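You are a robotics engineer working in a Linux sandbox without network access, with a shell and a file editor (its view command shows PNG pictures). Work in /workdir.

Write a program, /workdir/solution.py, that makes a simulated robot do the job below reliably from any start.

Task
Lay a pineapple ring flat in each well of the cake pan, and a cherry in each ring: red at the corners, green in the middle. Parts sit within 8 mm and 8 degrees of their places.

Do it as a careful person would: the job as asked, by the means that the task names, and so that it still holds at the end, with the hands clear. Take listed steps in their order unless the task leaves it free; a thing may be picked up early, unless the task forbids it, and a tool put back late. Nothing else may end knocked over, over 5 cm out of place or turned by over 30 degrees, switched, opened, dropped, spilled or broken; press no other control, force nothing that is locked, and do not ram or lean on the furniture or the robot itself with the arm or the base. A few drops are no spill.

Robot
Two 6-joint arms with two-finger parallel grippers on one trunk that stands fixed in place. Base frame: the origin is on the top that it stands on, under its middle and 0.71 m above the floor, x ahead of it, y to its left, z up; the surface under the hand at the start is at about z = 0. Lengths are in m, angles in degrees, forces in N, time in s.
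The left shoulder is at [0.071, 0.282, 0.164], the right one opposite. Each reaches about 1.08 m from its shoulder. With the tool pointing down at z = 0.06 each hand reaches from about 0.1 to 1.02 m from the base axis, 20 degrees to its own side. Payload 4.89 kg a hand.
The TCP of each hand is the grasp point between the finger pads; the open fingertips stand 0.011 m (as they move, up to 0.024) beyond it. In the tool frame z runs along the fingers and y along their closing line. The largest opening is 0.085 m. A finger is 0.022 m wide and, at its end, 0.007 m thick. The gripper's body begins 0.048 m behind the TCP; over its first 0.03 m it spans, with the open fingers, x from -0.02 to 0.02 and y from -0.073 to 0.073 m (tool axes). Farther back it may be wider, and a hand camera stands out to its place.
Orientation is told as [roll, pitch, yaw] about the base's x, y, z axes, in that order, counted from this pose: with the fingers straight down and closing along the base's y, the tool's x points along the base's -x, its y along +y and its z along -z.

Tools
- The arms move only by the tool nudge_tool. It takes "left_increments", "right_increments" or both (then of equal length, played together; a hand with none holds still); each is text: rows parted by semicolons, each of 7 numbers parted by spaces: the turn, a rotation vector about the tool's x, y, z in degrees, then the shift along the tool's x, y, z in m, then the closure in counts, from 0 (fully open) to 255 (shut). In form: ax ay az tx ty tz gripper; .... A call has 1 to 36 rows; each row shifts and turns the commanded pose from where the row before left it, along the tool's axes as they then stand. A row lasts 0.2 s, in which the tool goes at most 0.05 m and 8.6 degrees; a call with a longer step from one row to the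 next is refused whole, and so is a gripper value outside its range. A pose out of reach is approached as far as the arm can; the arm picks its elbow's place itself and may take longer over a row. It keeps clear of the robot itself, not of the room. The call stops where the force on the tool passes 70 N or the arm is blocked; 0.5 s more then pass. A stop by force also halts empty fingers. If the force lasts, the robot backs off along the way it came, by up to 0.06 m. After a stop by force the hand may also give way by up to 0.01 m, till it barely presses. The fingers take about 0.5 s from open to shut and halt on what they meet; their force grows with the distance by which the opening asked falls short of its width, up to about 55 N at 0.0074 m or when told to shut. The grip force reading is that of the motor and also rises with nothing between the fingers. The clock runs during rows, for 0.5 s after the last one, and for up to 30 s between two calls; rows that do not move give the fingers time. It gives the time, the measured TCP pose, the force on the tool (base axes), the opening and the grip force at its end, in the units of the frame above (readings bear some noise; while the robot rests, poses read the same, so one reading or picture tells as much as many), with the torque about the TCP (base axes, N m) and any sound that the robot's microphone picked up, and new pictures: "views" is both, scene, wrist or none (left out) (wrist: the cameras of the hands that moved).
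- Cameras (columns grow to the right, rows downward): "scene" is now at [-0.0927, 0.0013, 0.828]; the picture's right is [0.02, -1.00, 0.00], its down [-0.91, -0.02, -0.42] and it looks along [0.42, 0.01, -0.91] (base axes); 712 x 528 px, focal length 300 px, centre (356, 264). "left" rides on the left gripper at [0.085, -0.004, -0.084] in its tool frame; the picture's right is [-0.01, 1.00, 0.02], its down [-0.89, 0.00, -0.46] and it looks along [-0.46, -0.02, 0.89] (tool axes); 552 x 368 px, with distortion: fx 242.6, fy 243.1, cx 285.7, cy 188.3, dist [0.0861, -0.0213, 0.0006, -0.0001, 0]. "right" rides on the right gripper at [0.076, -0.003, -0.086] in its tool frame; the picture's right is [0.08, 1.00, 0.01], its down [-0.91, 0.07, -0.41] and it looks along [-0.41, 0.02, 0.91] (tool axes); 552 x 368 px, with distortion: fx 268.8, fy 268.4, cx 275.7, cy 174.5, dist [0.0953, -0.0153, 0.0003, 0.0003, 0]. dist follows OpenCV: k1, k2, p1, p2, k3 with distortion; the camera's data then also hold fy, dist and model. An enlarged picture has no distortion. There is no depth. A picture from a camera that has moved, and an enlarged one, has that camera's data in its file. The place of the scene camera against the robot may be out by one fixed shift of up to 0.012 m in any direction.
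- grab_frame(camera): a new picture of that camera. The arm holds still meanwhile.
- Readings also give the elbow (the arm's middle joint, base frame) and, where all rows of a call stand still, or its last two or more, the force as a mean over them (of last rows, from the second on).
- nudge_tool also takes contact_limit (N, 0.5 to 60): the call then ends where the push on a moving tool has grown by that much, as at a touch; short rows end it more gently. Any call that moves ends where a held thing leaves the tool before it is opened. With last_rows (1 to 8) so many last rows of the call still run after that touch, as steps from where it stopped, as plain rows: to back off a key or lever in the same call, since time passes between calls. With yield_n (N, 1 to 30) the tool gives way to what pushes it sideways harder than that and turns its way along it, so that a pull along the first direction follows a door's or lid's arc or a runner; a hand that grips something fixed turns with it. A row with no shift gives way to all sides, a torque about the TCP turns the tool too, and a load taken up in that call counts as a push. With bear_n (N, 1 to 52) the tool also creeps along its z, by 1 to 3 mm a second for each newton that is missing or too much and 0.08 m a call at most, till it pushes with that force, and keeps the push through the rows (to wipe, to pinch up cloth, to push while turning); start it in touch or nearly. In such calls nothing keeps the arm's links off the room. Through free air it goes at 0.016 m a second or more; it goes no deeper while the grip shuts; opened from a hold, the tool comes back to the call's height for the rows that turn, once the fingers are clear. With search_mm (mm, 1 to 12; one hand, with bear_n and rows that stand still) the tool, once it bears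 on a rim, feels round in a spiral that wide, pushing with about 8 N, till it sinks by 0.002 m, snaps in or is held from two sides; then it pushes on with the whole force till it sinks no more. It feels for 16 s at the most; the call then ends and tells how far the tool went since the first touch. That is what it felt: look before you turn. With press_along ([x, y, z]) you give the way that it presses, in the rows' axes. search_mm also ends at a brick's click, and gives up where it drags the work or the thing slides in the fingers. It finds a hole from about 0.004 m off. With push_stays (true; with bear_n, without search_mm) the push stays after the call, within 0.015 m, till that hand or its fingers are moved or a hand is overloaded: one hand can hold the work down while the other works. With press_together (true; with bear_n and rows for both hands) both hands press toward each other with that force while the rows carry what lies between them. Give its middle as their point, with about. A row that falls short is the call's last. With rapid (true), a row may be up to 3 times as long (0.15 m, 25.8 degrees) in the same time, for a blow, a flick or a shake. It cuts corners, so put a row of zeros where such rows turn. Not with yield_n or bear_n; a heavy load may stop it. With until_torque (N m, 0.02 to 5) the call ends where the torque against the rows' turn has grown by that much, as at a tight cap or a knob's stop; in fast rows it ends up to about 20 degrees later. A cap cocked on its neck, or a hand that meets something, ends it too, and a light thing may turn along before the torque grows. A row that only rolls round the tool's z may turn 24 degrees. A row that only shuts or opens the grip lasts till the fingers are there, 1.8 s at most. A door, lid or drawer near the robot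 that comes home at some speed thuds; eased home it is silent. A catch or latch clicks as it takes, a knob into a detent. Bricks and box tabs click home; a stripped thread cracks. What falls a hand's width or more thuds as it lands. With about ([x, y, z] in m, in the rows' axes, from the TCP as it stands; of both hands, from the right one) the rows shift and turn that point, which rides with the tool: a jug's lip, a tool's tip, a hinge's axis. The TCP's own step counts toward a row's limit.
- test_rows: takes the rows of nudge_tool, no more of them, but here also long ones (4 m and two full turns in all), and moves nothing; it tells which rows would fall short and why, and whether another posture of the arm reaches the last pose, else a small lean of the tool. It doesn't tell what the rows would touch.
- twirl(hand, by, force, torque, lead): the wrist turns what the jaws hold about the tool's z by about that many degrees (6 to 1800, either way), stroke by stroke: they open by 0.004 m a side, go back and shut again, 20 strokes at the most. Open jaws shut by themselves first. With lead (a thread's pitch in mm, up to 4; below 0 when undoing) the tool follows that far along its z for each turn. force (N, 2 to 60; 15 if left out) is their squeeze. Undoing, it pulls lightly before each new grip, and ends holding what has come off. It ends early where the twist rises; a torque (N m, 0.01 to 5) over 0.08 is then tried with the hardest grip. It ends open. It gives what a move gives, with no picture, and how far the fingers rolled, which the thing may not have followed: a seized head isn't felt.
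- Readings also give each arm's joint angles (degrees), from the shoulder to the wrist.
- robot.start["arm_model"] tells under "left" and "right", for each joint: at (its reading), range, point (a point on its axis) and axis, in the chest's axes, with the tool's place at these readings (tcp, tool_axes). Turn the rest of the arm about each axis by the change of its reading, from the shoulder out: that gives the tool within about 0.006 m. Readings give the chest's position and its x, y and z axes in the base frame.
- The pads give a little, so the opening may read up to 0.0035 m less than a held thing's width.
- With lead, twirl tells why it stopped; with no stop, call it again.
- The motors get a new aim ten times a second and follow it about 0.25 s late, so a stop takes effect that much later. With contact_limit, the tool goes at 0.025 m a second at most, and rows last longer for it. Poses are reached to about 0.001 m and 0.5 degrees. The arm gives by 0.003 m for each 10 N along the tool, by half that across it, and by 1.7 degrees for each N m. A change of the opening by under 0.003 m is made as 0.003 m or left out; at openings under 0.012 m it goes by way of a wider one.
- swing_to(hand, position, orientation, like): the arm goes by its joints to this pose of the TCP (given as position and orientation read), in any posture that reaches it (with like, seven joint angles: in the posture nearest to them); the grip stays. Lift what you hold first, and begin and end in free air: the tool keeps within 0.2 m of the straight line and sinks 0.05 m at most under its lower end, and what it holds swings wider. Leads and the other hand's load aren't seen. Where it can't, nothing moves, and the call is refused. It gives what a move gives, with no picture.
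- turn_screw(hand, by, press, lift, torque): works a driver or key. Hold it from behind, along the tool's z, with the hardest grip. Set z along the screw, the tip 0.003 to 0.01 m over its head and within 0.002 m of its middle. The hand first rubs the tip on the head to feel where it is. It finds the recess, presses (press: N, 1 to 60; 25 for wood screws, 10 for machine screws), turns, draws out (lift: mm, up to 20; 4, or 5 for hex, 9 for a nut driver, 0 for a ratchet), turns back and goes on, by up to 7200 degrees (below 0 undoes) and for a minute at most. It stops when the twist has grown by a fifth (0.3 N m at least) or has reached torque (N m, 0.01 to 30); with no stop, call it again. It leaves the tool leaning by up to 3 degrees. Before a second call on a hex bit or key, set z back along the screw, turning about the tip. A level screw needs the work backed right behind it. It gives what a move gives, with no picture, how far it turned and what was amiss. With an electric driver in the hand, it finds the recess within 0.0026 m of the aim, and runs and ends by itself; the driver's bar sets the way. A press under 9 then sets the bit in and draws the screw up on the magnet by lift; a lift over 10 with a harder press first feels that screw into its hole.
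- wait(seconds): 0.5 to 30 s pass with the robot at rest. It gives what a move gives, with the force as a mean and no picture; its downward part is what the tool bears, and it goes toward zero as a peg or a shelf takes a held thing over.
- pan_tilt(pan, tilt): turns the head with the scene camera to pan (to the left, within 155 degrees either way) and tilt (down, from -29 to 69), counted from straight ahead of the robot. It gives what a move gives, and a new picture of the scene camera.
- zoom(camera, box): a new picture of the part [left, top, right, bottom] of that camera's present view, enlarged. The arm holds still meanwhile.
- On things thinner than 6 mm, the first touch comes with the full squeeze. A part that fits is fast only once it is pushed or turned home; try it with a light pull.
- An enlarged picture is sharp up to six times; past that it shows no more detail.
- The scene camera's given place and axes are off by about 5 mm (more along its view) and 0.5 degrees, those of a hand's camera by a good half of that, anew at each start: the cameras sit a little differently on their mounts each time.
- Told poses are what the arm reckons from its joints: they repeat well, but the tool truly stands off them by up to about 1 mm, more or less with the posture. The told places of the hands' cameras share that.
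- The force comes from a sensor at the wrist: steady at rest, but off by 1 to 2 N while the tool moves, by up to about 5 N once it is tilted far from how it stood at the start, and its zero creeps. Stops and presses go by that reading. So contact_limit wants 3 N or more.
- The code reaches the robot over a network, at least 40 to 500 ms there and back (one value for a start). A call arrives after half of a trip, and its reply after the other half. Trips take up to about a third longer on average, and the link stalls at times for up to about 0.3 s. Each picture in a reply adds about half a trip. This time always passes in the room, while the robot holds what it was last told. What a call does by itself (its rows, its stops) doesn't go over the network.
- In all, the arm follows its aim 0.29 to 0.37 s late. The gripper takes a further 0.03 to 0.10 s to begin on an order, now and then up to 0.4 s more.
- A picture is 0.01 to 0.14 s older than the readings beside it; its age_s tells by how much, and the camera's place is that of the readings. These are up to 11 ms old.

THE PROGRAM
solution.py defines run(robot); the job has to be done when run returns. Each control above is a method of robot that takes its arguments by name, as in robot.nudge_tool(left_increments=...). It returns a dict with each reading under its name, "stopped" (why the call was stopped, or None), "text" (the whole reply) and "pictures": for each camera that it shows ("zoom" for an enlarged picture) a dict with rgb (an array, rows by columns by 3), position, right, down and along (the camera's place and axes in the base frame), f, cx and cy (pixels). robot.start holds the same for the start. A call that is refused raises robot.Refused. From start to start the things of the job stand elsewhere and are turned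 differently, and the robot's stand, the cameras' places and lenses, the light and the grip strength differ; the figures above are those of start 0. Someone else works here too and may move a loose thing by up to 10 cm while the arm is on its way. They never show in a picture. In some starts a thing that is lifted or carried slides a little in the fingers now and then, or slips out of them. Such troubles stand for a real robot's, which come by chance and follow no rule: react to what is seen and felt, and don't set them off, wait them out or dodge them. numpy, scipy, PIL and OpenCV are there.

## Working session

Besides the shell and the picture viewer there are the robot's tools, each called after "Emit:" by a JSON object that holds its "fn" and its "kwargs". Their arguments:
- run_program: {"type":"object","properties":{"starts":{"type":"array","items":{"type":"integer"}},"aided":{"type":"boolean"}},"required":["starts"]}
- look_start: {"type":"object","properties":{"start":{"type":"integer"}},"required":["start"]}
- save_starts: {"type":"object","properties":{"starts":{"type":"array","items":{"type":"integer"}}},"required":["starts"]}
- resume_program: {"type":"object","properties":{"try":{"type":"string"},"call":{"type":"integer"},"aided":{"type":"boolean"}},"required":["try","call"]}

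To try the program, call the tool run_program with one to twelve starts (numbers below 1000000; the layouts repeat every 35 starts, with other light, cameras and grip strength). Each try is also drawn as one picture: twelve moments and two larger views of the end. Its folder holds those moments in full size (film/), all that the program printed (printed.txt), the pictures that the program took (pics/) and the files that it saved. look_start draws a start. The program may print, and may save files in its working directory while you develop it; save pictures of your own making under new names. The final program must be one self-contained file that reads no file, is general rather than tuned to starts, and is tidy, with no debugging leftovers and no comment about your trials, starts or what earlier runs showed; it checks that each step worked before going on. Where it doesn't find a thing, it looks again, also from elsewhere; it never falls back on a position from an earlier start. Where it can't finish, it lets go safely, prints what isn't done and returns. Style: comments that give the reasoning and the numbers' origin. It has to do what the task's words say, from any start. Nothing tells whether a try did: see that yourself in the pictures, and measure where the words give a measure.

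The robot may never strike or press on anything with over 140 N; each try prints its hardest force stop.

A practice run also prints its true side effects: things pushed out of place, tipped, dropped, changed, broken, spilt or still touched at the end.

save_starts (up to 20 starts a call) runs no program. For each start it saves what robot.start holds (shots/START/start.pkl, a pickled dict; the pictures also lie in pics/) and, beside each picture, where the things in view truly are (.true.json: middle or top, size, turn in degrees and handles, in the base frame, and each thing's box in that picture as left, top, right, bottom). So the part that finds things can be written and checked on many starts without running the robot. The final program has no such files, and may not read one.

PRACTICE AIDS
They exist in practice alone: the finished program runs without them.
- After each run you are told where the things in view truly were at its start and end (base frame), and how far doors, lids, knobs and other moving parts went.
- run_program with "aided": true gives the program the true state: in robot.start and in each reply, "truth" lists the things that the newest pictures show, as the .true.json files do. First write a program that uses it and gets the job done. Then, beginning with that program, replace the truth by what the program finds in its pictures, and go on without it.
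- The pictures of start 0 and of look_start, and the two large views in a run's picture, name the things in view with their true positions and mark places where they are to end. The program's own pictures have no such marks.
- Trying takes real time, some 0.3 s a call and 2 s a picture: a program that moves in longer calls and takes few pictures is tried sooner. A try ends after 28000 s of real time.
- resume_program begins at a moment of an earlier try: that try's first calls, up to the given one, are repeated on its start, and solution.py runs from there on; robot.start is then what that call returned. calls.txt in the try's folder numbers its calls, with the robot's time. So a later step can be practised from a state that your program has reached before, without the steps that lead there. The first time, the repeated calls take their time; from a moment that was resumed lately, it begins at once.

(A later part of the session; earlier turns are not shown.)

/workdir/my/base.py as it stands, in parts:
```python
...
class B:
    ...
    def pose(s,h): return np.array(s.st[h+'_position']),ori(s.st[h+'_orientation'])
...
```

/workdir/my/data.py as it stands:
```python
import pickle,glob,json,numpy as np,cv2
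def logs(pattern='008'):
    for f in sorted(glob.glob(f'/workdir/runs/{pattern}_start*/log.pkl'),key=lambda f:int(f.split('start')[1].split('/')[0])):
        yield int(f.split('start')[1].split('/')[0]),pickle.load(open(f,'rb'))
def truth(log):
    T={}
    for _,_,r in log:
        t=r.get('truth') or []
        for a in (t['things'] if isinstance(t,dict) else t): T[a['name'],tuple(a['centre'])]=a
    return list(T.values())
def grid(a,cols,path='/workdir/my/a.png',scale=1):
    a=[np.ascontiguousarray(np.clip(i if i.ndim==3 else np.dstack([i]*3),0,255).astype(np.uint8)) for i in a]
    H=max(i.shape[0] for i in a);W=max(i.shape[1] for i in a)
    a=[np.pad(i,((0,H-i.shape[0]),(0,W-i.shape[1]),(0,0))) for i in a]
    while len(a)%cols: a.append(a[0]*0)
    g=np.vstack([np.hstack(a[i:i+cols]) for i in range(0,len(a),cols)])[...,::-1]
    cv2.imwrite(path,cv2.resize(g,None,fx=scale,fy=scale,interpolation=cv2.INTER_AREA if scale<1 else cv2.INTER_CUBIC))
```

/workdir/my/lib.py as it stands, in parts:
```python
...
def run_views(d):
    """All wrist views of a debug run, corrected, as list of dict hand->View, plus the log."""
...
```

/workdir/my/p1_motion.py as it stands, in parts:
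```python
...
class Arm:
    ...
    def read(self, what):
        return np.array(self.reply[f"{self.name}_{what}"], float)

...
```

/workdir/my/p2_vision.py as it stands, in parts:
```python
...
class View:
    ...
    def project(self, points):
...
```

```bash
cd /workdir; grep -v "^        \|moved [0-2]\.\|test:" runs/016_start0/dbg.txt | cut -c1-200 | sed -n '1,125p'
```

```text
  48.8 cal right [-4.0, 0.2, 0.6, -2.7, -0.5, -0.2] pan [281.1, 27.3, 32.9] yaw97.4 pitch97.0 err [0.1, 0.3, 0.9]
  71.3 cal left [0.6, 0.8, 4.9, 5.6, 3.9, 1.9] pan [281.0, 27.3, 32.3] yaw97.4 pitch97.4 err [-0.0, 0.3, 0.3]
  71.3 stock depth 29.3 pan [281.0, 27.3, 32.6] yaw97.4 pitch97.2 err [0.0, 0.3, 0.6] [0.559, 0.679, 0.565] 
  71.3 PLAN ring well 1 left take [0.225, 0.331, 0.086, -30.0, 20.0] lay [-30.0, 20.0] zmax 0.09 tests 11
  86.6   seen pic 13 ring [225.1, 330.2, 8.3] r30.3 h13.0 tilt0.0 s0.98 err [1.1, 0.2, -1.7] ttilt 0
  89.0   seen pic 14 ring [225.2, 329.8, 8.3] r30.5 h13.0 tilt0.0 s0.82 err [1.2, -0.2, -1.7] ttilt 0
  99.6   grip 0.0591 2.8 [-1.4 -0.1  0.8] ['60.8:0.1', '60.1:0.0', '59.5:1.3', '58.8:2.8']
 102.2   held pic 15 ring [225.0, 330.5, 72.5] r30.1 h13.0 tilt1.6 s0.79 err [0.0, -0.5, 0.5] ttilt 0 col 1.00 in hand [-4.8, 0.0, 14.1] F 2.8
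 102.2   took ring [224.6, 330.2, 10.0] r30.1 h13.0 tilt0.0 s0.91 err [-0.4, -0.8, -62.0] ttilt 0 in hand [-6.2, -0.0, 15.8]
 107.0   held pic 16 ring [244.6, -75.2, 71.3] r30.1 h13.0 tilt0.9 s0.84 err [-0.4, -0.2, 0.3] ttilt 0 col 1.00 in hand [-5.0, -0.2, 13.4] F 2.7
 109.1   held pic 17 ring [244.6, -75.8, 48.2] r30.1 h13.0 tilt0.3 s0.87 err [-0.4, 0.2, 1.2] ttilt 0 col 1.00 in hand [-4.9, 0.0, 13.3] F 2.7
 117.4   seen pic 18 ring [246.1, -76.7, 9.8] r29.7 h13.0 tilt0.0 s1.00 err [0.1, 0.3, -0.2] ttilt 0
 117.4   laid ring [246.2, -76.7, 9.4] r29.7 h13.0 tilt1.0 s1.00 err [0.2, 0.3, -0.6] ttilt 0 off 1.4 seat 1
 117.4 PLAN ring well 0 left take [0.309, 0.338, 0.086, -30.0, 10.0] lay [-30.0, 10.0] zmax 0.09 tests 14
 121.8   seen pic 19 ring [308.2, 337.6, 9.7] r30.0 h13.0 tilt0.0 s0.98 err [0.2, -0.4, -0.3] ttilt 0
 124.0   seen pic 20 ring [308.4, 337.2, 9.7] r30.0 h13.0 tilt0.0 s0.91 err [0.4, -0.8, -0.3] ttilt 0
 134.8   grip 0.0588 3.6 [-0.6  0.1  0.3] ['60.1:0.2', '59.5:0.1', '58.8:0.0', '58.1:3.6']
 137.3   held pic 21 ring [307.1, 337.4, 72.4] r29.9 h13.0 tilt3.7 s0.66 err [-0.9, 0.4, 1.4] ttilt 0 col 1.00 in hand [-2.1, 0.2, 14.8] F 3.0
 137.3   took ring [307.9, 337.5, 10.5] r29.9 h13.0 tilt0.0 s0.94 err [-0.1, 0.5, -60.5] ttilt 0 in hand [-3.1, 0.0, 15.9]
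 142.1   held pic 22 ring [341.2, -64.3, 71.1] r29.9 h13.0 tilt0.6 s0.81 err [-0.8, 0.7, 1.1] ttilt 0 col 1.00 in hand [-2.1, 0.1, 14.7] F 3.2
 144.2   held pic 23 ring [342.2, -63.5, 47.2] r29.9 h13.0 tilt0.6 s0.81 err [-0.8, 0.5, 1.2] ttilt 0 col 1.00 in hand [-2.4, 0.1, 15.1] F 3.5
 152.4   seen pic 24 ring [342.4, -63.9, 9.8] r29.8 h13.0 tilt0.0 s1.00 err [0.4, 0.1, -0.2] ttilt 0
 152.4   laid ring [342.5, -64.0, 9.5] r29.8 h13.0 tilt0.6 s1.00 err [0.5, 0.0, -0.5] ttilt 0 off 0.9 seat 0
 152.4 PLAN ring well 3 left take [0.393, 0.346, 0.086, -30.0, 0.0] lay [-30.0, 0.0] zmax 0.10 tests 17
 156.8   seen pic 25 ring [391.9, 345.2, 10.3] r30.0 h13.0 tilt0.0 s0.98 err [-0.1, 0.2, 0.3] ttilt 0
 159.1   seen pic 26 ring [391.3, 345.6, 10.3] r30.0 h13.0 tilt0.0 s0.91 err [-0.7, 0.6, 0.3] ttilt 0
 178.2   grip 0.0573 2.2 [0.5 0.5 1.6] ['61.5:0.1', '60.8:0.1', '60.1:0.1', '59.5:0.1', '58.8:0.0', '58.1:0.0', '57.5:1.4', '56.8:2.2']
 180.8   held pic 27 ring [392.1, 345.3, 72.3] r30.5 h13.0 tilt1.2 s0.62 err [0.1, 0.3, 1.3] ttilt 0 col 1.00 in hand [0.3, 0.2, 11.9] F 2.9
 180.8   took ring [392.9, 344.7, 8.0] r30.5 h13.0 tilt0.0 s0.90 err [0.9, -0.3, -63.0] ttilt 0 in hand [-0.5, -0.0, 16.5]
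 185.4   held pic 28 ring [231.8, 21.2, 73.8] r30.5 h13.0 tilt0.3 s0.85 err [-0.2, 0.2, 0.8] ttilt 0 col 1.00 in hand [0.3, 0.2, 11.8] F 2.1
 187.5   held pic 29 ring [232.1, 22.0, 47.2] r30.5 h13.0 tilt0.6 s0.86 err [0.1, 0.0, 1.2] ttilt 0 col 1.00 in hand [0.2, 0.2, 11.8] F 2.7
 195.6   seen pic 30 ring [233.5, 20.9, 9.8] r29.9 h13.0 tilt0.0 s1.00 err [0.5, -0.1, -0.2] ttilt 0
 195.6   laid ring [233.8, 20.7, 9.1] r29.9 h13.0 tilt1.1 s1.00 err [0.8, -0.3, -0.9] ttilt 0 off 1.3 seat 3
 195.6 PLAN ring well 2 left take [0.22, 0.423, 0.086, -30.0, 30.0] lay [-75.0, 30.0] zmax 0.09 tests 20
 200.0   seen pic 31 ring [216.0, 423.8, 8.8] r30.1 h13.0 tilt0.0 s1.00 err [-0.0, -0.2, -1.2] ttilt 0
 202.3   seen pic 32 ring [216.1, 423.7, 8.8] r30.1 h13.0 tilt0.0 s0.88 err [0.1, -0.3, -1.2] ttilt 0
 213.0   grip 0.0588 2.8 [-0.6  0.3  1.1] ['60.5:0.0', '59.8:0.2', '59.1:0.0', '58.5:2.8']
 215.6   held pic 33 ring [215.4, 423.3, 69.6] r30.0 h13.0 tilt4.3 s0.93 err [0.4, 0.3, -0.4] ttilt 0 col 1.00 in hand [-5.8, 0.1, 15.2] F 3.3
 215.6   took ring [215.9, 423.8, 9.5] r30.0 h13.0 tilt0.0 s0.97 err [0.9, 0.8, -60.5] ttilt 0 in hand [-6.2, 0.0, 15.3]
 220.4   held pic 34 ring [329.3, 33.7, 71.1] r30.0 h13.0 tilt1.9 s0.90 err [-0.7, -0.3, 1.1] ttilt 0 col 1.00 in hand [-5.1, 0.1, 14.2] F 3.0
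 222.5   held pic 35 ring [329.6, 33.7, 47.0] r30.0 h13.0 tilt2.9 s0.91 err [-0.4, 0.7, -0.0] ttilt 0 col 1.00 in hand [-5.3, 0.1, 14.5] F 3.2
 230.7   seen pic 36 ring [330.2, 33.3, 9.8] r29.7 h13.0 tilt0.0 s0.93 err [0.2, 0.3, -0.2] ttilt 0
 230.7   laid ring [330.1, 33.3, 10.2] r29.7 h13.0 tilt2.1 s0.93 err [0.1, 0.3, 0.2] ttilt 0 off 0.7 seat 2
 230.7 PLAN ring well 5 left take [0.301, 0.432, 0.087, -30.0, 10.0] lay [-30.0, 10.0] zmax 0.10 tests 23
 235.0   seen pic 37 ring [299.6, 431.1, 10.2] r29.9 h13.0 tilt0.0 s1.00 err [-0.4, 0.1, 0.2] ttilt 0
 237.3   seen pic 38 ring [299.4, 431.1, 10.2] r29.8 h13.0 tilt0.0 s1.00 err [-0.6, 0.1, 0.2] ttilt 0
 246.2   grip 0.0597 3.4 [0.1 0.4 0.5] ['60.5:0.1', '59.8:0.0', '59.1:3.4']
 248.8   held pic 39 ring [299.5, 431.1, 70.6] r30.1 h13.0 tilt1.4 s0.75 err [-0.5, 0.1, 0.6] ttilt 0 col 1.00 in hand [-1.6, 0.0, 13.9] F 3.0
 248.8   took ring [299.9, 430.9, 9.3] r30.1 h13.0 tilt0.0 s0.98 err [-0.1, -0.1, -60.7] ttilt 0 in hand [-2.8, -0.0, 15.5]
 253.0   held pic 40 ring [219.7, 117.9, 71.5] r30.1 h13.0 tilt0.5 s0.81 err [-0.3, -0.1, 0.5] ttilt 0 col 1.00 in hand [-2.3, -0.1, 14.2] F 3.9
 255.2   held pic 41 ring [219.5, 118.0, 48.7] r30.1 h13.0 tilt0.7 s0.83 err [-0.5, 0.0, 0.7] ttilt 0 col 1.00 in hand [-1.9, -0.2, 14.1] F 3.2
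 263.6   seen pic 42 ring [220.1, 118.0, 9.8] r29.7 h13.0 tilt0.0 s1.00 err [0.1, 0.0, -0.2] ttilt 0
 263.6   laid ring [220.2, 118.0, 9.3] r29.7 h13.0 tilt1.6 s1.00 err [0.2, -0.0, -0.7] ttilt 0 off 0.9 seat 5
 263.6 PLAN ring well 4 left take [0.384, 0.439, 0.087, -30.0, 10.0] lay [-30.0, 10.0] zmax 0.10 tests 26
 267.6   seen pic 43 ring [383.2, 438.8, 10.7] r29.9 h13.0 tilt0.0 s1.00 err [0.2, -0.2, 0.7] ttilt 0
 269.9   seen pic 44 ring [383.0, 438.9, 10.7] r29.8 h13.0 tilt0.0 s0.91 err [-0.0, -0.1, 0.7] ttilt 0
 276.8   grip 0.06 2.0 [-0.4  0.1  1.1] ['60.5:0.0', '59.8:2.0']
 279.4   held pic 45 ring [382.7, 439.0, 70.7] r30.0 h13.0 tilt2.4 s0.84 err [-0.3, 0.0, 0.7] ttilt 0 col 1.00 in hand [-1.8, 0.1, 15.0] F 2.1
 279.4   took ring [383.5, 438.6, 9.8] r30.0 h13.0 tilt0.0 s0.95 err [0.5, -0.4, -60.2] ttilt 0 in hand [-3.2, -0.0, 16.1]
 283.6   held pic 46 ring [315.3, 130.9, 70.6] r30.0 h13.0 tilt1.0 s0.83 err [-0.7, -0.1, 0.6] ttilt 0 col 1.00 in hand [-2.2, -0.2, 15.1] F 2.4
 285.7   held pic 47 ring [317.2, 131.0, 47.4] r30.0 h13.0 tilt0.8 s0.85 err [-0.8, 1.0, 0.4] ttilt 0 col 1.00 in hand [-2.3, 0.1, 15.3] F 1.8
 293.9   seen pic 48 ring [318.7, 130.5, 9.8] r29.8 h13.0 tilt0.0 s0.98 err [-0.3, -0.5, -0.2] ttilt 0
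 293.9   laid ring [318.8, 130.4, 9.5] r29.8 h13.0 tilt0.9 s1.00 err [-0.2, -0.6, -0.5] ttilt 0 off 2.3 seat 4
 298.6 PLAN red well 4 right take [0.28, -0.244, 0.092, 45.0, 0.0] lay [45.0, 0.0] zmax 0.32 tests 30
 303.2   seen pic 49 red [279.5, -243.9, 13.3] r9.9 h19.0 tilt0.0 s1.00 err [-0.5, 1.1, 0.3] ttilt 0
 305.3   seen pic 50 red [279.3, -243.7, 13.3] r10.0 h19.0 tilt0.0 s1.00 err [-0.7, 1.3, 0.3] ttilt 0
 320.7   grip 0.0195 1.0 [ 0.5 -0.7  0.4] ['21.4:0.1', '21.1:0.1', '20.7:0.2', '20.4:0.1', '20.1:0.0', '19.7:1.0']
 323.3   held pic 51 red [277.5, -245.9, 76.7] r9.9 h19.0 tilt0.0 s1.00 err [-1.5, -1.9, 3.7] ttilt 0 col 1.00 in hand [3.1, -0.4, 15.0] F 1.1
 323.3   took red [279.2, -243.9, 13.6] r9.9 h19.0 tilt0.0 s1.00 err [-43.8, 7.1, 0.6] ttilt 0 in hand [0.4, -0.0, 18.3]
 327.9   held pic 52 red [317.0, 130.0, 72.1] r9.9 h19.0 tilt0.0 s1.00 err [-1.0, -1.0, 2.1] ttilt 0 col 1.00 in hand [2.6, 0.3, 16.1] F 1.2
 329.9   held pic 53 red [318.2, 130.0, 48.5] r9.9 h19.0 tilt0.0 s0.82 err [-1.8, -2.0, 3.5] ttilt 0 col 1.00 in hand [3.7, -0.2, 15.0] F 0.8
 338.9   seen pic 54 red [319.9, 132.4, 12.8] r12.6 h19.0 tilt0.0 s1.00 err [-0.1, 0.4, -0.2] ttilt 0
 338.9   laid red [319.7, 132.2, 13.6] r12.6 h19.0 tilt0.0 s1.00 err [-0.3, 0.2, 0.6] ttilt 0 off 3.3 seat 4
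 338.9 PLAN red well 5 right take [0.324, -0.25, 0.091, 45.0, 0.0] lay [45.0, 0.0] zmax 0.10 tests 33
 343.1   seen pic 55 red [323.5, -250.0, 13.1] r9.9 h19.0 tilt0.0 s1.00 err [0.5, 1.0, 0.1] ttilt 0
 345.2   seen pic 56 red [323.7, -249.8, 13.1] r10.0 h19.0 tilt0.0 s1.00 err [0.7, 1.2, 0.1] ttilt 0
 360.2   grip 0.0201 0.8 [-0.1 -0.8  0.3] ['21.4:0.0', '21.1:0.0', '20.7:0.1', '20.4:0.1', '20.1:0.5', '19.7:0.8']
 362.8   held pic 57 red [321.5, -252.7, 77.5] r9.9 h19.0 tilt0.0 s1.00 err [-2.5, -1.7, 4.5] ttilt 0 col 1.00 in hand [2.9, -0.1, 15.3] F 0.8
 362.8   took red [323.1, -250.5, 14.5] r9.9 h19.0 tilt0.0 s1.00 err [-0.9, 0.5, -58.5] ttilt 0 in hand [-0.1, -0.0, 18.4]
 367.4   held pic 58 red [219.7, 115.2, 70.5] r9.9 h19.0 tilt0.0 s1.00 err [-1.3, -1.8, 2.5] ttilt 0 col 1.00 in hand [1.6, -0.1, 17.3] F 0.6
 369.5   held pic 59 red [221.6, 118.6, 47.0] r9.9 h19.0 tilt0.0 s0.78 err [-0.4, -0.4, 1.0] ttilt 0 col 1.00 in hand [0.6, 0.2, 18.3] F 0.5
 378.1   seen pic 60 red [221.3, 119.7, 12.8] r12.4 h19.0 tilt0.0 s0.97 err [0.3, 1.7, -0.2] ttilt 0
 378.1   laid red [220.8, 119.3, 14.2] r12.4 h19.0 tilt0.0 s1.00 err [-0.2, 1.3, 1.2] ttilt 0 off 1.7 seat 5
 378.1 PLAN red well 0 right take [0.234, -0.305, 0.092, 90.0, 20.0] lay [90.0, 20.0] zmax 0.10 tests 36
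 383.2   seen pic 61 red [233.3, -305.8, 12.7] r9.8 h19.0 tilt0.0 s1.00 err [-0.7, 1.2, -0.3] ttilt 0
 385.2   seen pic 62 red [233.0, -306.0, 12.7] r10.0 h19.0 tilt0.0 s0.91 err [-1.0, 1.0, -0.3] ttilt 0
 398.5   grip 0.0204 1.3 [-0.7 -0.5  0.4] ['21.4:0.1', '21.1:0.1', '20.7:0.0', '20.4:0.0', '20.1:1.3']
 401.1   held pic 63 red [232.9, -306.9, 74.6] r9.8 h19.0 tilt0.0 s1.00 err [-0.1, 0.1, 1.6] ttilt 0 col 1.00 in hand [-4.0, -0.2, 16.9] F 0.8
 401.1   took red [233.2, -305.9, 12.9] r9.8 h19.0 tilt0.0 s0.95 err [0.2, 1.1, -60.1] ttilt 0 in hand [-5.6, -0.0, 18.2]
 404.9   held pic 64 red [341.2, -63.9, 71.8] r9.8 h19.0 tilt0.0 s0.60 err [0.2, -0.9, 2.8] ttilt 0 col 1.00 in hand [-2.8, -0.2, 15.6] F 0.2
 406.9   held pic 65 red [343.7, -64.9, 50.7] r9.8 h19.0 tilt0.0 s0.89 err [-0.3, -1.9, 5.7] ttilt 0 col 1.00 in hand [-1.2, -0.2, 14.0] F 0.8
 415.6   seen pic 66 red [341.7, -62.3, 12.8] r12.7 h19.0 tilt0.0 s1.00 err [-1.3, 0.7, -0.2] ttilt 0
 415.6   laid red [341.7, -62.4, 13.8] r12.7 h19.0 tilt0.0 s1.00 err [-1.3, 0.6, 0.8] ttilt 0 off 1.1 seat 0
 415.6 PLAN red well 1 right take [0.285, -0.343, 0.092, 60.0, 10.0] lay [60.0, 10.0] zmax 0.10 tests 39
 419.3 TROUBLE in find_again pic 67 a red cherry is not where it was
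 419.3 TROUBLE in take pic 67 a red cherry is not where it was
 442.0 stock depth 28.2 pan [281.9, 28.7, 32.6] yaw97.3 pitch97.2 err [0.9, 1.7, 0.6] [0.559, 0.679, 0.565] 
 442.0 PLAN red well 4 right take [0.298, -0.269, 0.091, 0.0, 0.0] lay [0.0, 0.0] zmax 0.36 tests 42
 459.8   seen pic 73 red [298.2, -269.6, 12.4] r10.1 h18.3 tilt0.0 s1.00 err [0.2, 0.4, -0.6] ttilt 0
 461.9   seen pic 74 red [298.6, -269.5, 12.4] r10.0 h18.3 tilt0.0 s0.97 err [0.6, 0.5, -0.6] ttilt 0
 477.0   grip 0.0201 1.5 [ 0.  -0.1  0.1] ['21.4:0.1', '21.1:0.1', '20.7:0.5', '20.4:0.0', '20.1:0.1', '19.7:1.5']
 479.5   held pic 75 red [295.5, -269.3, 77.1] r9.9 h18.3 tilt0.0 s1.00 err [-2.5, -0.3, 4.1] ttilt 0 col 1.00 in hand [1.8, 0.0, 14.9] F 0.9
 479.5   took red [297.2, -269.7, 14.4] r9.9 h18.3 tilt0.0 s1.00 err [-0.8, -0.7, -58.6] ttilt 0 in hand [0.1, -0.0, 18.7]
 484.3   held pic 76 red [317.7, 131.6, 71.8] r9.9 h18.3 tilt0.0 s1.00 err [-2.3, -0.4, 2.8] ttilt 0 col 1.00 in hand [1.6, 0.1, 16.4] F 1.0
 486.4   held pic 77 red [317.0, 130.5, 49.7] r9.9 h18.3 tilt0.0 s0.78 err [-4.0, -0.5, 5.7] ttilt 0 col 1.00 in hand [3.4, -0.2, 14.0] F 1.0
 489.1   STOP stopped in row 10 (right hand): the force on the tool changed by as much as was asked; the commanded pose now lies on the row's line, as far along as the tool got
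 496.1   seen pic 78 red [320.3, 131.4, 13.6] r12.5 h18.3 tilt0.0 s1.00 err [0.3, -0.6, 0.6] ttilt 0
 496.1   laid red [320.0, 131.4, 14.3] r12.5 h18.3 tilt0.0 s1.00 err [0.0, -0.6, 1.3] ttilt 0 off 2.9 seat 4
 518.3 stock depth 27.5 pan [282.0, 28.4, 32.6] yaw97.3 pitch97.2 err [1.0, 1.4, 0.6] [0.559, 0.679, 0.565] 
 518.3 PLAN red well 1 left take [0.346, 0.117, 0.107, -30.0, 20.0] lay [-30.0, 20.0] zmax 0.33 tests 46
 534.3   seen pic 84 red [344.5, 116.7, 27.4] r10.2 h17.9 tilt0.0 s1.00 err [0.5, -0.3, 0.4] ttilt 100
 536.4   seen pic 85 red [344.4, 116.6, 27.4] r10.4 h17.9 tilt0.0 s1.00 err [0.4, -0.4, 0.4] ttilt 100
 539.6   STOP stopped in row 12 (left hand): the force on the tool changed by as much as was asked; the commanded pose now lies on the row's line, as far along as the tool got
 539.6 TROUBLE in take pic 85 stopped in row 12 (left hand): the force on the tool changed by as much as was asked; the commanded pose now lies on the row's line, as far along as the tool got
 563.7 stock depth 27.3 pan [282.5, 28.7, 32.6] yaw97.3 pitch97.2 err [1.5, 1.7, 0.6] [0.559, 0.679, 0.565] 
 563.7 PLAN red well 1 left take [0.347, 0.117, 0.107, -30.0, 20.0] lay [-30.0, 20.0] zmax 0.33 tests 49
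 579.6   seen pic 91 red [344.9, 116.7, 27.0] r10.3 h17.8 tilt0.0 s1.00 err [-0.1, -0.3, 0.0] ttilt 101
 581.7   seen pic 92 red [344.9, 116.7, 27.0] r10.4 h17.8 tilt0.0 s1.00 err [-0.1, -0.3, 0.0] ttilt 101
 584.7   STOP stopped in row 11 (left hand): the force on the tool changed by as much as was asked; the commanded pose now lies on the row's line, as far along as the tool got
 584.7 TROUBLE in take pic 92 stopped in row 11 (left hand): the force on the tool changed by as much as was asked; the commanded pose now lies on the row's line, as far along as the tool got
 608.5 stock depth 27.2 pan [282.7, 28.9, 32.6] yaw96.8 pitch97.2 err [0.7, 1.9, 0.6] [0.559, 0.679, 0.565] 
 608.5 PLAN red well 1 left take [0.348, 0.117, 0.107, -30.0, 20.0] lay [-30.0, 20.0] zmax 0.33 tests 52
 624.2   seen pic 98 red [346.4, 117.0, 27.2] r10.3 h17.7 tilt0.0 s1.00 err [0.4, -0.0, 0.2] ttilt 102
 626.3   seen pic 99 red [346.1, 116.7, 27.2] r10.4 h17.7 tilt0.0 s1.00 err [0.1, -0.3, 0.2] ttilt 102
 629.4   STOP stopped in row 12 (left hand): the force on the tool changed by as much as was asked; the commanded pose now lies on the row's line, as far along as the tool got
```

```bash
cd /workdir; cat > my/ev.sh <<'EOF'
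#!/bin/sh
# events with context: ev.sh RUN_start [before] [after]
grep -v "^        .*s0.9\|^        .*s1.00\|moved [0-2]\.\|test:\|took \|TROUBLE in \(take\|lay\|carry\) .*slipped" /workdir/runs/$1/dbg.txt | sed 's/the force on the tool changed.*/CONTACT/; s/; the commanded pose.*//' | grep -B${2:-4} -A${3:-3} "TROUBLE\|STOP\|SOUND\|Traceback" | cut -c1-190
EOF
chmod +x my/ev.sh; for s in 3 9 19; do echo "=== $s"; my/ev.sh 016_start$s 3 3 | head -48; done
```

```text
=== 3
 145.6   seen pic 20 ring [104.0, 172.4, 2.0] r28.6 h11.2 tilt0.0 s0.94 err [1.0, -0.6, 1.0] ttilt 0
 156.5   grip 0.058 4.8 [0.3 0.3 0.9] ['58.1:0.7', '57.5:0.0', '56.8:4.8']
 159.3   held pic 21 ring [103.9, 171.8, 60.6] r28.9 h11.2 tilt0.7 s0.81 err [0.9, -0.2, 0.6] ttilt 0 col 1.00 in hand [-3.5, 0.3, 17.7] F 3.9
 163.5   STOP stopped in row 13 (left hand): the held thing left the tool
 163.5 TROUBLE in see_load pic 22 a pineapple ring slipped out
 193.8      moved 3.4 pan [245.2, -15.1, 19.9] yaw18.5 pitch94.1 err [2.2, 0.9, -0.1]
 193.8 stock depth 24.0 pan [245.2, -15.1, 19.9] yaw18.5 pitch94.1 err [2.2, 0.9, -0.1] [0.592, 0.637, 0.469] 
        ring [218.9, 321.5, 3.8] r28.8 h11.2 tilt0.0 s0.84 err [2.9, -0.5, 2.8] ttilt 0 seat None 
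--
 344.0 PLAN ring well 5 right take [0.139, -0.002, 0.079, 0.0, 10.0] lay [0.0, 10.0] zmax 0.31 tests 28
 349.9   seen pic 46 ring [138.3, -1.1, 0.7] r28.9 h10.7 tilt0.0 s1.00 err [-0.7, 0.9, 0.7] ttilt 0
 352.6   seen pic 47 ring [138.6, -1.3, 0.7] r28.9 h10.7 tilt0.0 s0.94 err [-0.4, 0.7, 0.7] ttilt 0
 354.9   STOP stopped in row 6 (right hand): CONTACT
 354.9 TROUBLE in take pic 47 stopped in row 6 (right hand): CONTACT
 383.6 stock depth 24.0 pan [245.5, -15.8, 19.9] yaw18.5 pitch94.1 err [2.5, 0.2, -0.1] [0.592, 0.637, 0.469] 
        ring [348.2, -30.4, 2.6] r28.6 h10.7 tilt0.0 s0.80 err [0.2, 0.6, 2.6] ttilt 0 seat 4 
        ring [258.9, -60.3, 3.2] r28.5 h10.7 tilt0.0 s0.87 err [0.9, 0.7, 3.2] ttilt 0 seat 2 
--
 446.5   seen pic 59 ring [217.2, 323.0, 4.1] r28.5 h10.7 tilt0.0 s0.98 err [1.2, 1.0, 3.1] ttilt 0
 449.2   seen pic 60 ring [217.2, 323.0, 4.1] r28.3 h10.7 tilt0.0 s0.94 err [1.2, 1.0, 3.1] ttilt 0
 461.9   grip 0.0572 4.1 [ 1.  -0.7  0.4] ['58.1:0.1', '57.5:0.3', '56.8:0.0', '56.1:4.1']
 463.5   STOP stopped in row 4 (left hand): the held thing left the tool
 463.5 TROUBLE in see_load pic 61 a pineapple ring slipped out
 492.3 stock depth 24.0 pan [245.4, -15.7, 19.9] yaw18.6 pitch94.1 err [2.4, 0.3, -0.1] [0.592, 0.637, 0.469] 
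        ring [348.8, -30.4, 2.7] r28.6 h10.7 tilt0.0 s0.88 err [0.8, 0.6, 2.7] ttilt 0 seat 4 
        ring [319.9, 59.2, 3.2] r28.6 h10.7 tilt0.0 s0.72 err [1.9, 0.2, 3.2] ttilt 0 seat 5 
--
 492.3 PLAN ring well 3 left take [0.22, 0.322, 0.082, -45.0, 20.0] lay [-45.0, 20.0] zmax 0.37 tests 37
 510.9   seen pic 67 ring [218.1, 323.6, 3.7] r28.5 h10.7 tilt0.0 s0.98 err [1.1, 0.6, 2.7] ttilt 0
 513.6   seen pic 68 ring [217.8, 324.0, 3.7] r28.4 h10.7 tilt0.0 s0.96 err [0.8, 1.0, 2.7] ttilt 0
 526.6   STOP stopped in row 4 (left hand): the held thing left the tool
 530.5   grip 0.0563 4.3 [ 1.1 -0.7  0.7] ['58.5:0.0', '57.8:0.1', '57.1:1.4', '56.5:1.7', '55.8:4.3']
 533.4   held pic 69 ring [218.4, 322.8, 65.4] r28.9 h10.7 tilt2.1 s0.88 err [1.4, -0.2, 1.4] ttilt 1 col 1.00 in hand [-5.1, 0.0, 13.6] F 3.7
 538.3   held pic 70 ring [231.5, 29.1, 62.6] r28.9 h10.7 tilt1.7 s0.85 err [0.5, 0.1, 2.6] ttilt 1 col 1.00 in hand [-3.8, 0.4, 12.6] F 3.7
--
 718.7 PLAN green well 3 right take [0.207, -0.267, 0.085, 30.0, 20.0] lay [30.0, 20.0] zmax 0.09 tests 53
 722.9   seen pic 97 green [203.0, -268.8, 4.3] r9.4 h15.6 tilt0.0 s1.00 err [0.0, 0.2, 1.3] ttilt 0
 725.6   seen pic 98 green [202.8, -269.1, 4.3] r9.3 h15.6 tilt0.0 s1.00 err [-0.2, -0.1, 1.3] ttilt 0
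 729.2   STOP stopped in row 12 (right hand): CONTACT
 729.2 TROUBLE in take pic 98 stopped in row 12 (right hand): CONTACT
 758.2      moved 4.2 pan [245.4, -15.9, 19.9] yaw18.6 pitch94.1 err [2.4, 0.1, -0.1]
 758.2 stock depth 24.0 pan [245.4, -15.9, 19.9] yaw18.6 pitch94.1 err [2.4, 0.1, -0.1] [0.592, 0.637, 0.469] 
        ring [320.0, 58.9, 2.1] r28.8 h10.7 tilt0.0 s0.65 err [2.0, -0.1, 2.1] ttilt 0 seat 5 
=== 9
 261.6 PLAN ring well 3 right take [0.316, -0.0, 0.081, -30.0, 10.0] lay [-30.0, 10.0] zmax 0.32 tests 24
 266.3   seen pic 37 ring [317.1, -0.7, 5.3] r32.6 h12.2 tilt0.0 s1.00 err [1.1, -0.7, -0.7] ttilt 0
 268.6   seen pic 38 ring [316.9, -0.6, 5.3] r32.6 h12.2 tilt0.0 s0.77 err [0.9, -0.6, -0.7] ttilt 0
 270.4   STOP stopped in row 5 (right hand): CONTACT
 270.4 TROUBLE in take pic 38 stopped in row 5 (right hand): CONTACT
 294.0 stock depth 25.4 pan [367.8, -2.9, 28.1] yaw86.4 pitch105.7 err [-0.2, 0.1, 0.1] [0.595, 0.724, 0.625] 
 294.0 PLAN ring well 4 left take [0.301, 0.406, 0.084, -45.0, 20.0] lay [-45.0, 20.0] zmax 0.36 tests 27
 313.1   seen pic 44 ring [299.9, 406.4, 7.9] r32.5 h11.3 tilt0.0 s1.00 err [-0.1, 0.4, 1.9] ttilt 0
--
 396.6 PLAN ring well 5 left take [0.322, 0.106, 0.084, -60.0, 0.0] lay [-60.0, 0.0] zmax 0.09 tests 33
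 401.0   seen pic 56 ring [321.5, 105.8, 7.9] r32.4 h11.3 tilt0.0 s1.00 err [-0.5, -0.2, 1.9] ttilt 0
 403.4   seen pic 57 ring [321.5, 105.9, 7.9] r32.4 h11.3 tilt0.0 s0.85 err [-0.5, -0.1, 1.9] ttilt 0
 405.2   STOP stopped in row 5 (left hand): CONTACT
 405.2 TROUBLE in take pic 57 stopped in row 5 (left hand): CONTACT
 429.7 stock depth 24.7 pan [367.6, -2.9, 28.1] yaw86.5 pitch105.7 err [-0.4, 0.1, 0.1] [0.595, 0.724, 0.625] 
        ring [322.7, 104.8, 8.6] r31.8 h11.3 tilt0.0 s0.82 err [1.7, -0.2, 2.6] ttilt 0 seat 5 
 429.7 PLAN red well 5 left take [0.343, -0.308, 0.092, -60.0, 0.0] lay [-60.0, 0.0] zmax 0.32 tests 36
=== 19
 401.7   seen pic 67 red [148.4, -89.0, 18.3] r12.2 h18.3 tilt0.0 s1.00 err [-5.6, 2.0, 10.3] ttilt 6
 403.7   seen pic 68 red [147.7, -88.7, 18.3] r12.0 h18.3 tilt0.0 s0.69 err [-6.3, 2.3, 10.3] ttilt 6
 409.0   grip 0.0263 1.4 [-0.2 -0.7  5.1] ['25.4:1.4']
 411.6 TROUBLE in see_load pic 69 a red cherry slipped out
 434.2 stock depth 26.1 pan [261.9, -75.0, 26.5] yaw160.0 pitch100.3 err [-0.1, -0.0, -0.5] [0.718, 0.745, 0.52] 
 434.2 PLAN red well 1 right take [0.213, -0.469, 0.087, 15.0, 30.0] lay [30.0, 30.0] zmax 0.32 tests 42
 450.1   seen pic 75 red [208.0, -469.9, 7.7] r10.3 h17.0 tilt0.0 s1.00 err [-0.0, 0.1, 0.7] ttilt 0
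```

```bash
cd /workdir/my; cat > t10.py <<'EOF'
from lib import *
for s in (0,70,3,9,19,25,2,7):
    D,get=run_views(f'016_start{s}')
    T={}
    for r in D['log'][:13]:
        for t in r.get('truth') or []: T.setdefault(t['name'],t)
    print(s,*[(k[:12],T[k]['size'],T[k]['foot_top_z']) for k in ('grey cake pan','pineapple ring','red cherry') if k in T])
    L=open(f'/workdir/runs/016_start{s}/dbg.txt').read().split('\n')
    for l in [l for l in L if ' cal ' in l or 'stock' in l][:3]: print('    ',l[:130])
    import re
    print('     laid tilt',[re.search(r'tilt([\d.]+)',l).group(1)+'/'+re.search(r'off ([\d.]+)',l).group(1) for l in L if 'laid ring' in l])
EOF
python3 t10.py
```

```text
0 ('grey cake pa', [0.336, 0.204, 0.033], [0.0, 0.032]) ('pineapple ri', [0.058, 0.058, 0.013], [0.003, 0.017]) ('red cherry', [0.021, 0.02, 0.019], [0.003, 0.023])
       48.8 cal right [-4.0, 0.2, 0.6, -2.7, -0.5, -0.2] pan [281.1, 27.3, 32.9] yaw97.4 pitch97.0 err [0.1, 0.3, 0.9]
       71.3 cal left [0.6, 0.8, 4.9, 5.6, 3.9, 1.9] pan [281.0, 27.3, 32.3] yaw97.4 pitch97.4 err [-0.0, 0.3, 0.3]
       71.3 stock depth 29.3 pan [281.0, 27.3, 32.6] yaw97.4 pitch97.2 err [0.0, 0.3, 0.6] [0.559, 0.679, 0.565] 
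     laid tilt ['1.0/1.4', '0.6/0.9', '1.1/1.3', '2.1/0.7', '1.6/0.9', '0.9/2.3']
70 ('grey cake pa', [0.336, 0.204, 0.033], [0.0, 0.032]) ('pineapple ri', [0.058, 0.058, 0.013], [0.003, 0.017]) ('red cherry', [0.021, 0.02, 0.019], [0.003, 0.023])
       48.1 cal right [-1.6, -0.5, -3.1, 4.2, -2.9, -0.3] pan [281.1, 27.6, 34.4] yaw97.5 pitch96.6 err [0.1, 0.6, 2.4]
       69.7 cal left [0.6, 0.5, 3.1, 1.8, 0.3, -0.5] pan [281.4, 27.0, 32.2] yaw97.3 pitch97.3 err [0.4, 0.0, 0.2]
       69.7 stock depth 29.8 pan [281.3, 27.3, 33.3] yaw97.4 pitch97.0 err [0.3, 0.3, 1.3] [0.562, 0.679, 0.559] 
     laid tilt ['1.2/0.6', '0.3/0.6', '0.5/1.5', '4.8/0.7', '1.2/0.8', '1.4/0.6']
3 ('grey cake pa', [0.325, 0.197, 0.029], [-0.009, 0.02]) ('pineapple ri', [0.056, 0.056, 0.012], [-0.006, 0.007]) ('red cherry', [0.021, 0.02, 0.017], [-0.006, 0.011])
       55.1 cal right [-3.9, 2.3, 3.6, 9.3, 1.8, -0.1] pan [242.3, -15.5, 19.2] yaw18.9 pitch94.4 err [-0.7, 0.5, -0.8]
       81.2 cal left [0.7, -3.1, -3.2, 3.6, -1.1, -0.9] pan [243.4, -16.8, 20.5] yaw18.7 pitch93.8 err [0.4, -0.8, 0.5]
       81.2 stock depth 25.2 pan [242.9, -16.2, 19.9] yaw18.8 pitch94.1 err [-0.1, -0.2, -0.1] [0.592, 0.637, 0.469] 
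     laid tilt ['0.9/0.3', '0.8/0.8', '0.2/0.4', '6.9/0.8', '3.4/0.8', '0.2/1.5']
9 ('grey cake pa', [0.364, 0.221, 0.032], [-0.004, 0.028]) ('pineapple ri', [0.063, 0.063, 0.013], [0.0, 0.013]) ('red cherry', [0.023, 0.022, 0.019], [0.0, 0.019])
       48.2 cal right [1.8, 1.0, 9.4, -0.3, -4.2, -1.7] pan [368.2, -2.5, 28.7] yaw86.3 pitch105.3 err [0.2, 0.5, 0.7]
       70.3 cal left [-2.8, -2.6, -1.9, 8.7, 0.7, -1.5] pan [367.8, -2.7, 27.5] yaw86.4 pitch106.2 err [-0.2, 0.3, -0.5]
       70.3 stock depth 27.3 pan [368.0, -2.6, 28.1] yaw86.4 pitch105.7 err [-0.0, 0.4, 0.1] [0.595, 0.724, 0.625] 
     laid tilt ['1.1/0.4', '1.0/0.3', '0.7/1.8', '6.1/1.2', '2.3/0.2', '11.5/0.8']
19 ('grey cake pa', [0.345, 0.209, 0.033], [-0.007, 0.027]) ('pineapple ri', [0.06, 0.06, 0.014], [-0.004, 0.013]) ('red cherry', [0.022, 0.021, 0.02], [-0.003, 0.017])
       49.3 cal right [-1.3, 2.2, -0.6, 4.1, -3.3, -2.3] pan [261.7, -74.3, 26.5] yaw160.2 pitch100.3 err [-0.3, 0.7, -0.5]
       72.3 cal left [-2.4, -1.4, -0.5, 5.4, 2.1, 1.2] pan [262.6, -74.7, 26.4] yaw160.0 pitch100.4 err [0.6, 0.3, -0.6]
       72.3 stock depth 28.1 pan [262.1, -74.5, 26.5] yaw160.1 pitch100.3 err [0.1, 0.5, -0.5] [0.718, 0.745, 0.52] 
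     laid tilt ['0.9/3.3', '0.5/3.9', '0.1/2.2', '0.4/1.4', '0.4/1.9', '0.7/3.0']
25 ('grey cake pa', [0.32, 0.194, 0.031], [-0.002, 0.029]) ('pineapple ri', [0.055, 0.055, 0.013], [0.002, 0.016]) ('red cherry', [0.02, 0.019, 0.018], [0.002, 0.021])
       49.2 cal right [1.7, -0.8, -4.6, 5.0, 0.6, 0.2] pan [359.1, -115.3, 30.5] yaw10.2 pitch92.9 err [0.1, 0.7, 1.5]
       73.9 cal left [-1.2, 0.6, -1.0, 2.0, 0.3, 0.3] pan [358.3, -115.6, 29.6] yaw10.0 pitch93.1 err [-0.7, 0.4, 0.6]
       73.9 stock depth 27.1 pan [358.7, -115.5, 30.1] yaw10.1 pitch93.0 err [-0.3, 0.5, 1.1] [0.709, 0.751, 0.496] 
     laid tilt ['0.7/2.8', '0.6/2.9', '0.5/3.0', '0.6/0.2', '1.2/1.0', '0.5/2.3']
2 ('grey cake pa', [0.29, 0.175, 0.03], [-0.002, 0.028]) ('pineapple ri', [0.05, 0.05, 0.012], [0.0, 0.015]) ('red cherry', [0.018, 0.018, 0.018], [0.002, 0.019])
       50.3 cal right [2.8, -2.1, -6.4, -3.2, 6.8, 1.2] pan [219.3, -84.7, 27.5] yaw48.2 pitch84.0 err [0.3, 0.3, -0.5]
       72.9 cal left [0.5, 0.8, 5.0, 0.8, 0.1, -0.4] pan [219.4, -84.6, 28.2] yaw48.1 pitch83.6 err [0.4, 0.4, 0.2]
       72.9 stock depth 27.3 pan [219.3, -84.6, 27.9] yaw48.1 pitch83.8 err [0.3, 0.4, -0.1] [0.547, 0.64, 0.511] 
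     laid tilt ['1.1/0.7', '0.6/1.6', '0.1/2.0', '1.0/0.7', '0.9/1.4', '0.7/0.1']
7 ('grey cake pa', [0.358, 0.217, 0.035], [-0.005, 0.03]) ('pineapple ri', [0.062, 0.062, 0.014], [-0.001, 0.014]) ('red cherry', [0.023, 0.022, 0.021], [-0.001, 0.02])
       52.3 cal right [0.8, -0.7, 2.7, 2.6, -0.9, -0.3] pan [301.2, 1.4, 29.5] yaw174.9 pitch103.9 err [0.2, 0.4, -0.5]
       77.2 cal left [0.1, -3.3, 7.1, 3.2, 4.8, 2.4] pan [300.7, 1.7, 28.7] yaw175.4 pitch104.0 err [-0.3, 0.7, -1.3]
       77.2 stock depth 29.0 pan [301.0, 1.5, 29.1] yaw175.2 pitch104.0 err [-0.0, 0.5, -0.9] [0.64, 0.763, 0.628] 
     laid tilt ['0.6/0.6', '0.2/0.8', '0.5/3.9', '10.0/1.3', '0.4/1.0', '0.3/3.4']
```

```bash
cd /workdir/my; cat > t10.py <<'EOF'
from lib import *
import re,sys
for s in (0,70,3,9,19,25,2,7):
    L=open(f'/workdir/runs/016_start{s}/dbg.txt').read().split('\n')
    print(s,'laid tilt',[re.search(r'ttilt ([\d.]+)',l).group(1)+'/'+re.search(r'off ([\d.]+)',l).group(1) for l in L if 'laid red' in l or 'laid green' in l], 'held',[re.search(r'ttilt ([\d.]+)',l).group(1) for l in L if 'held pic' in l and 'ring' not in l][2::3])
D,get=run_views('016_start2')
for t in D['log'][-1]['truth']: print(t)
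EOF
python3 t10.py | cut -c1-420 | head -16; cat ../start0/pics/000_scene.true.json | head -c 1500
```

```text
0 laid tilt ['0/3.3', '0/1.7', '0/1.1', '0/2.9'] held ['0', '0', '0', '0']
70 laid tilt ['0/6.8', '0/1.0', '0/8.0'] held ['0', '0', '0', '0', '0']
3 laid tilt ['10/1.5', '0/1.8', '0/1.1', '61/2.6'] held ['0', '0', '0', '0']
9 laid tilt ['12/1.9', '47/2.1', '10/1.3', '0/0.3', '16/1.4', '11/1.4'] held ['0', '0', '0', '1', '1', '0']
19 laid tilt ['0/2.3', '0/0.6', '6/2.2', '0/2.2', '0/2.3', '0/1.1'] held ['0', '0', '0', '0', '0', '0']
25 laid tilt ['12/1.7', '32/0.8', '32/2.8', '31/2.7', '8/2.1', '31/2.5'] held ['0', '0', '0', '0', '0', '0']
2 laid tilt ['0/1.3', '0/1.4', '0/1.5', '0/0.8', '0/2.0', '1/3.5'] held ['0', '0', '0', '0', '0', '0']
7 laid tilt ['10/0.3', '0/1.8', '87/1.6', '0/1.0', '0/2.5', '0/3.6'] held ['0', '0', '0', '0', '0', '0']
{'name': 'grey cake pan', 'centre': [0.219, -0.085, 0.013], 'size': [0.29, 0.175, 0.03], 'yaw': 48.0, 'tilt': 0, 'foot_top_z': [-0.002, 0.028]}
{'name': 'pineapple ring', 'centre': [0.244, 0.007, 0.008], 'size': [0.05, 0.05, 0.012], 'yaw': 76.0, 'tilt': 0, 'foot_top_z': [0.0, 0.015]}
{'name': 'pineapple ring', 'centre': [0.252, -0.112, 0.008], 'size': [0.05, 0.05, 0.012], 'yaw': 122.0, 'tilt': 0, 'foot_top_z': [0.0, 0.015]}
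{'name': 'pineapple ring', 'centre': [0.188, -0.056, 0.008], 'size': [0.05, 0.05, 0.012], 'yaw': 169.0, 'tilt': 0, 'foot_top_z': [0.0, 0.015]}
{'name': 'pineapple ring', 'centre': [0.194, -0.176, 0.008], 'size': [0.05, 0.05, 0.012], 'yaw': -143.0, 'tilt': 0, 'foot_top_z': [0.0, 0.015]}
{'name': 'pineapple ring', 'centre': [0.308, -0.051, 0.008], 'size': [0.05, 0.05, 0.012], 'yaw': -97.0, 'tilt': 0, 'foot_top_z': [0.0, 0.015]}
{'name': 'pineapple ring', 'centre': [0.132, -0.12, 0.008], 'size': [0.05, 0.05, 0.012], 'yaw': -49.0, 'tilt': 0, 'foot_top_z': [0.0, 0.015]}
{'name': 'red cherry', 'centre': [0.244, 0.007, 0.01], 'size': [0.018, 0.018, 0.018], 'yaw': 116.0, 'tilt': 0, 'foot_top_z': [0.002, 0.019]}cat: ../start0/pics/000_scene.true.json: No such file or directory
```

View /workdir/runs/016_start2/film.png

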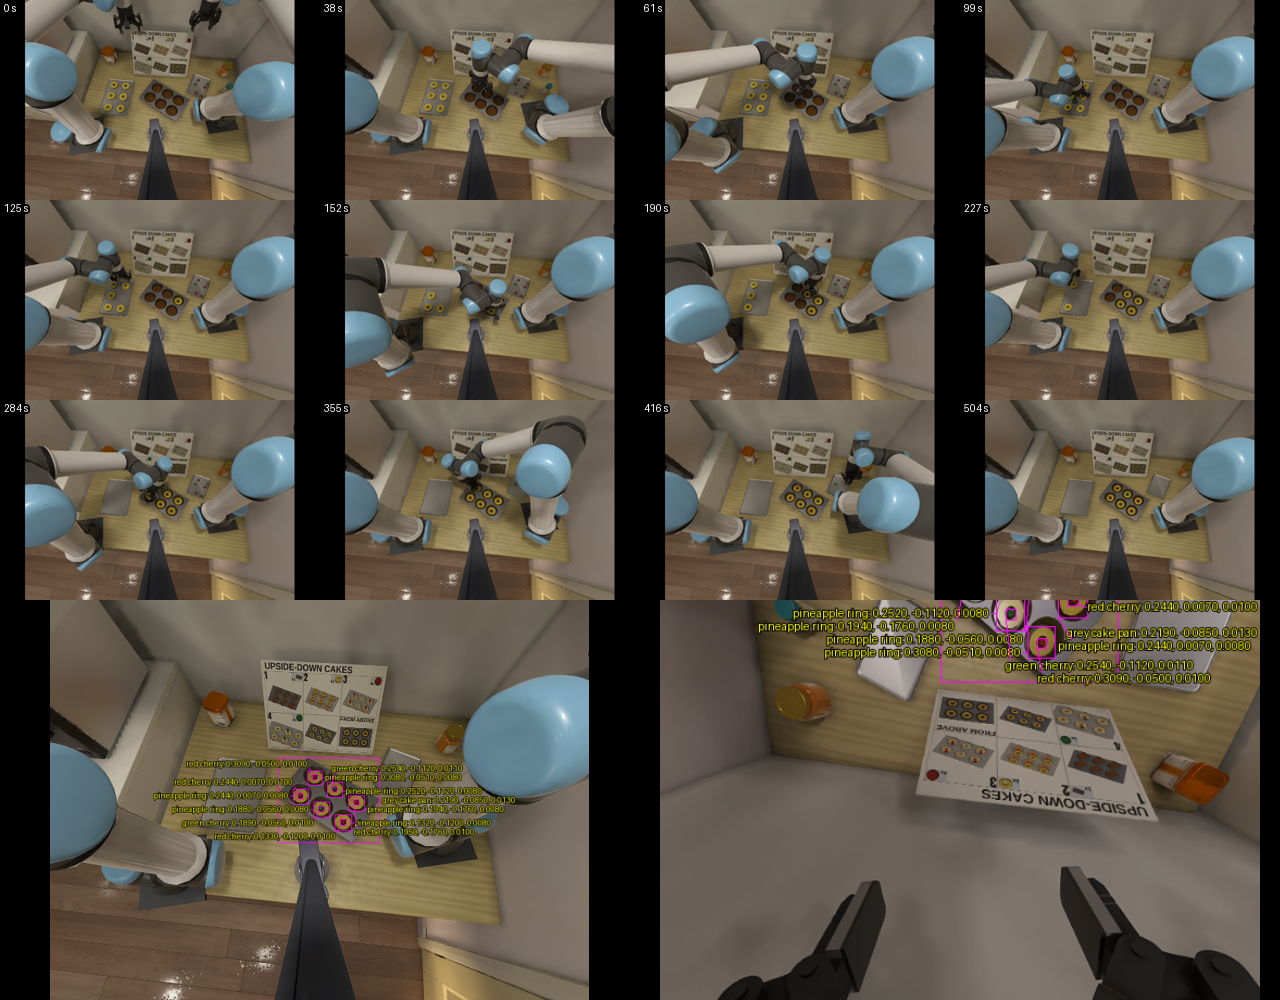

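```bash
cd /workdir/my; cat > t11.py <<'EOF'
from lib import *
import re,sys
def crop(v,p,r=45,k=3):
    c=np.rint(v.project(np.array(p,float))).astype(int); im=np.pad(v.picture['rgb'],((r,r),(r,r),(0,0)))
    return cv2.resize(im[c[1]:c[1]+2*r,c[0]:c[0]+2*r],None,fx=k,fy=k,interpolation=cv2.INTER_CUBIC)
out=[]
for s in (25,7,9):
    D,get=run_views(f'016_start{s}')
    L=open(f'/workdir/runs/016_start{s}/dbg.txt').read().split('\n')
    row=[];row2=[]
    for k,l in enumerate(L):
        if 'laid red' in l or 'laid green' in l:
            i=int(re.search(r'pic (\d+)',L[k-1]).group(1)); p=np.array(eval(re.search(r'\[.*?\]',l).group(0)))/1e3
            im=crop(get(i),p,36,3); cv2.putText(im,re.search(r'ttilt ([\d.]+)',l).group(1),(3,20),0,.7,(255,255,255),2); row.append(im)
            row2.append(crop(get(i-1),p+[0,0,.02],72,1.5))
    out+=row[:6]+(row2[:6] if s==25 else [])
grid(out,6)
EOF
python3 t11.py
```

```text
(no output)
```

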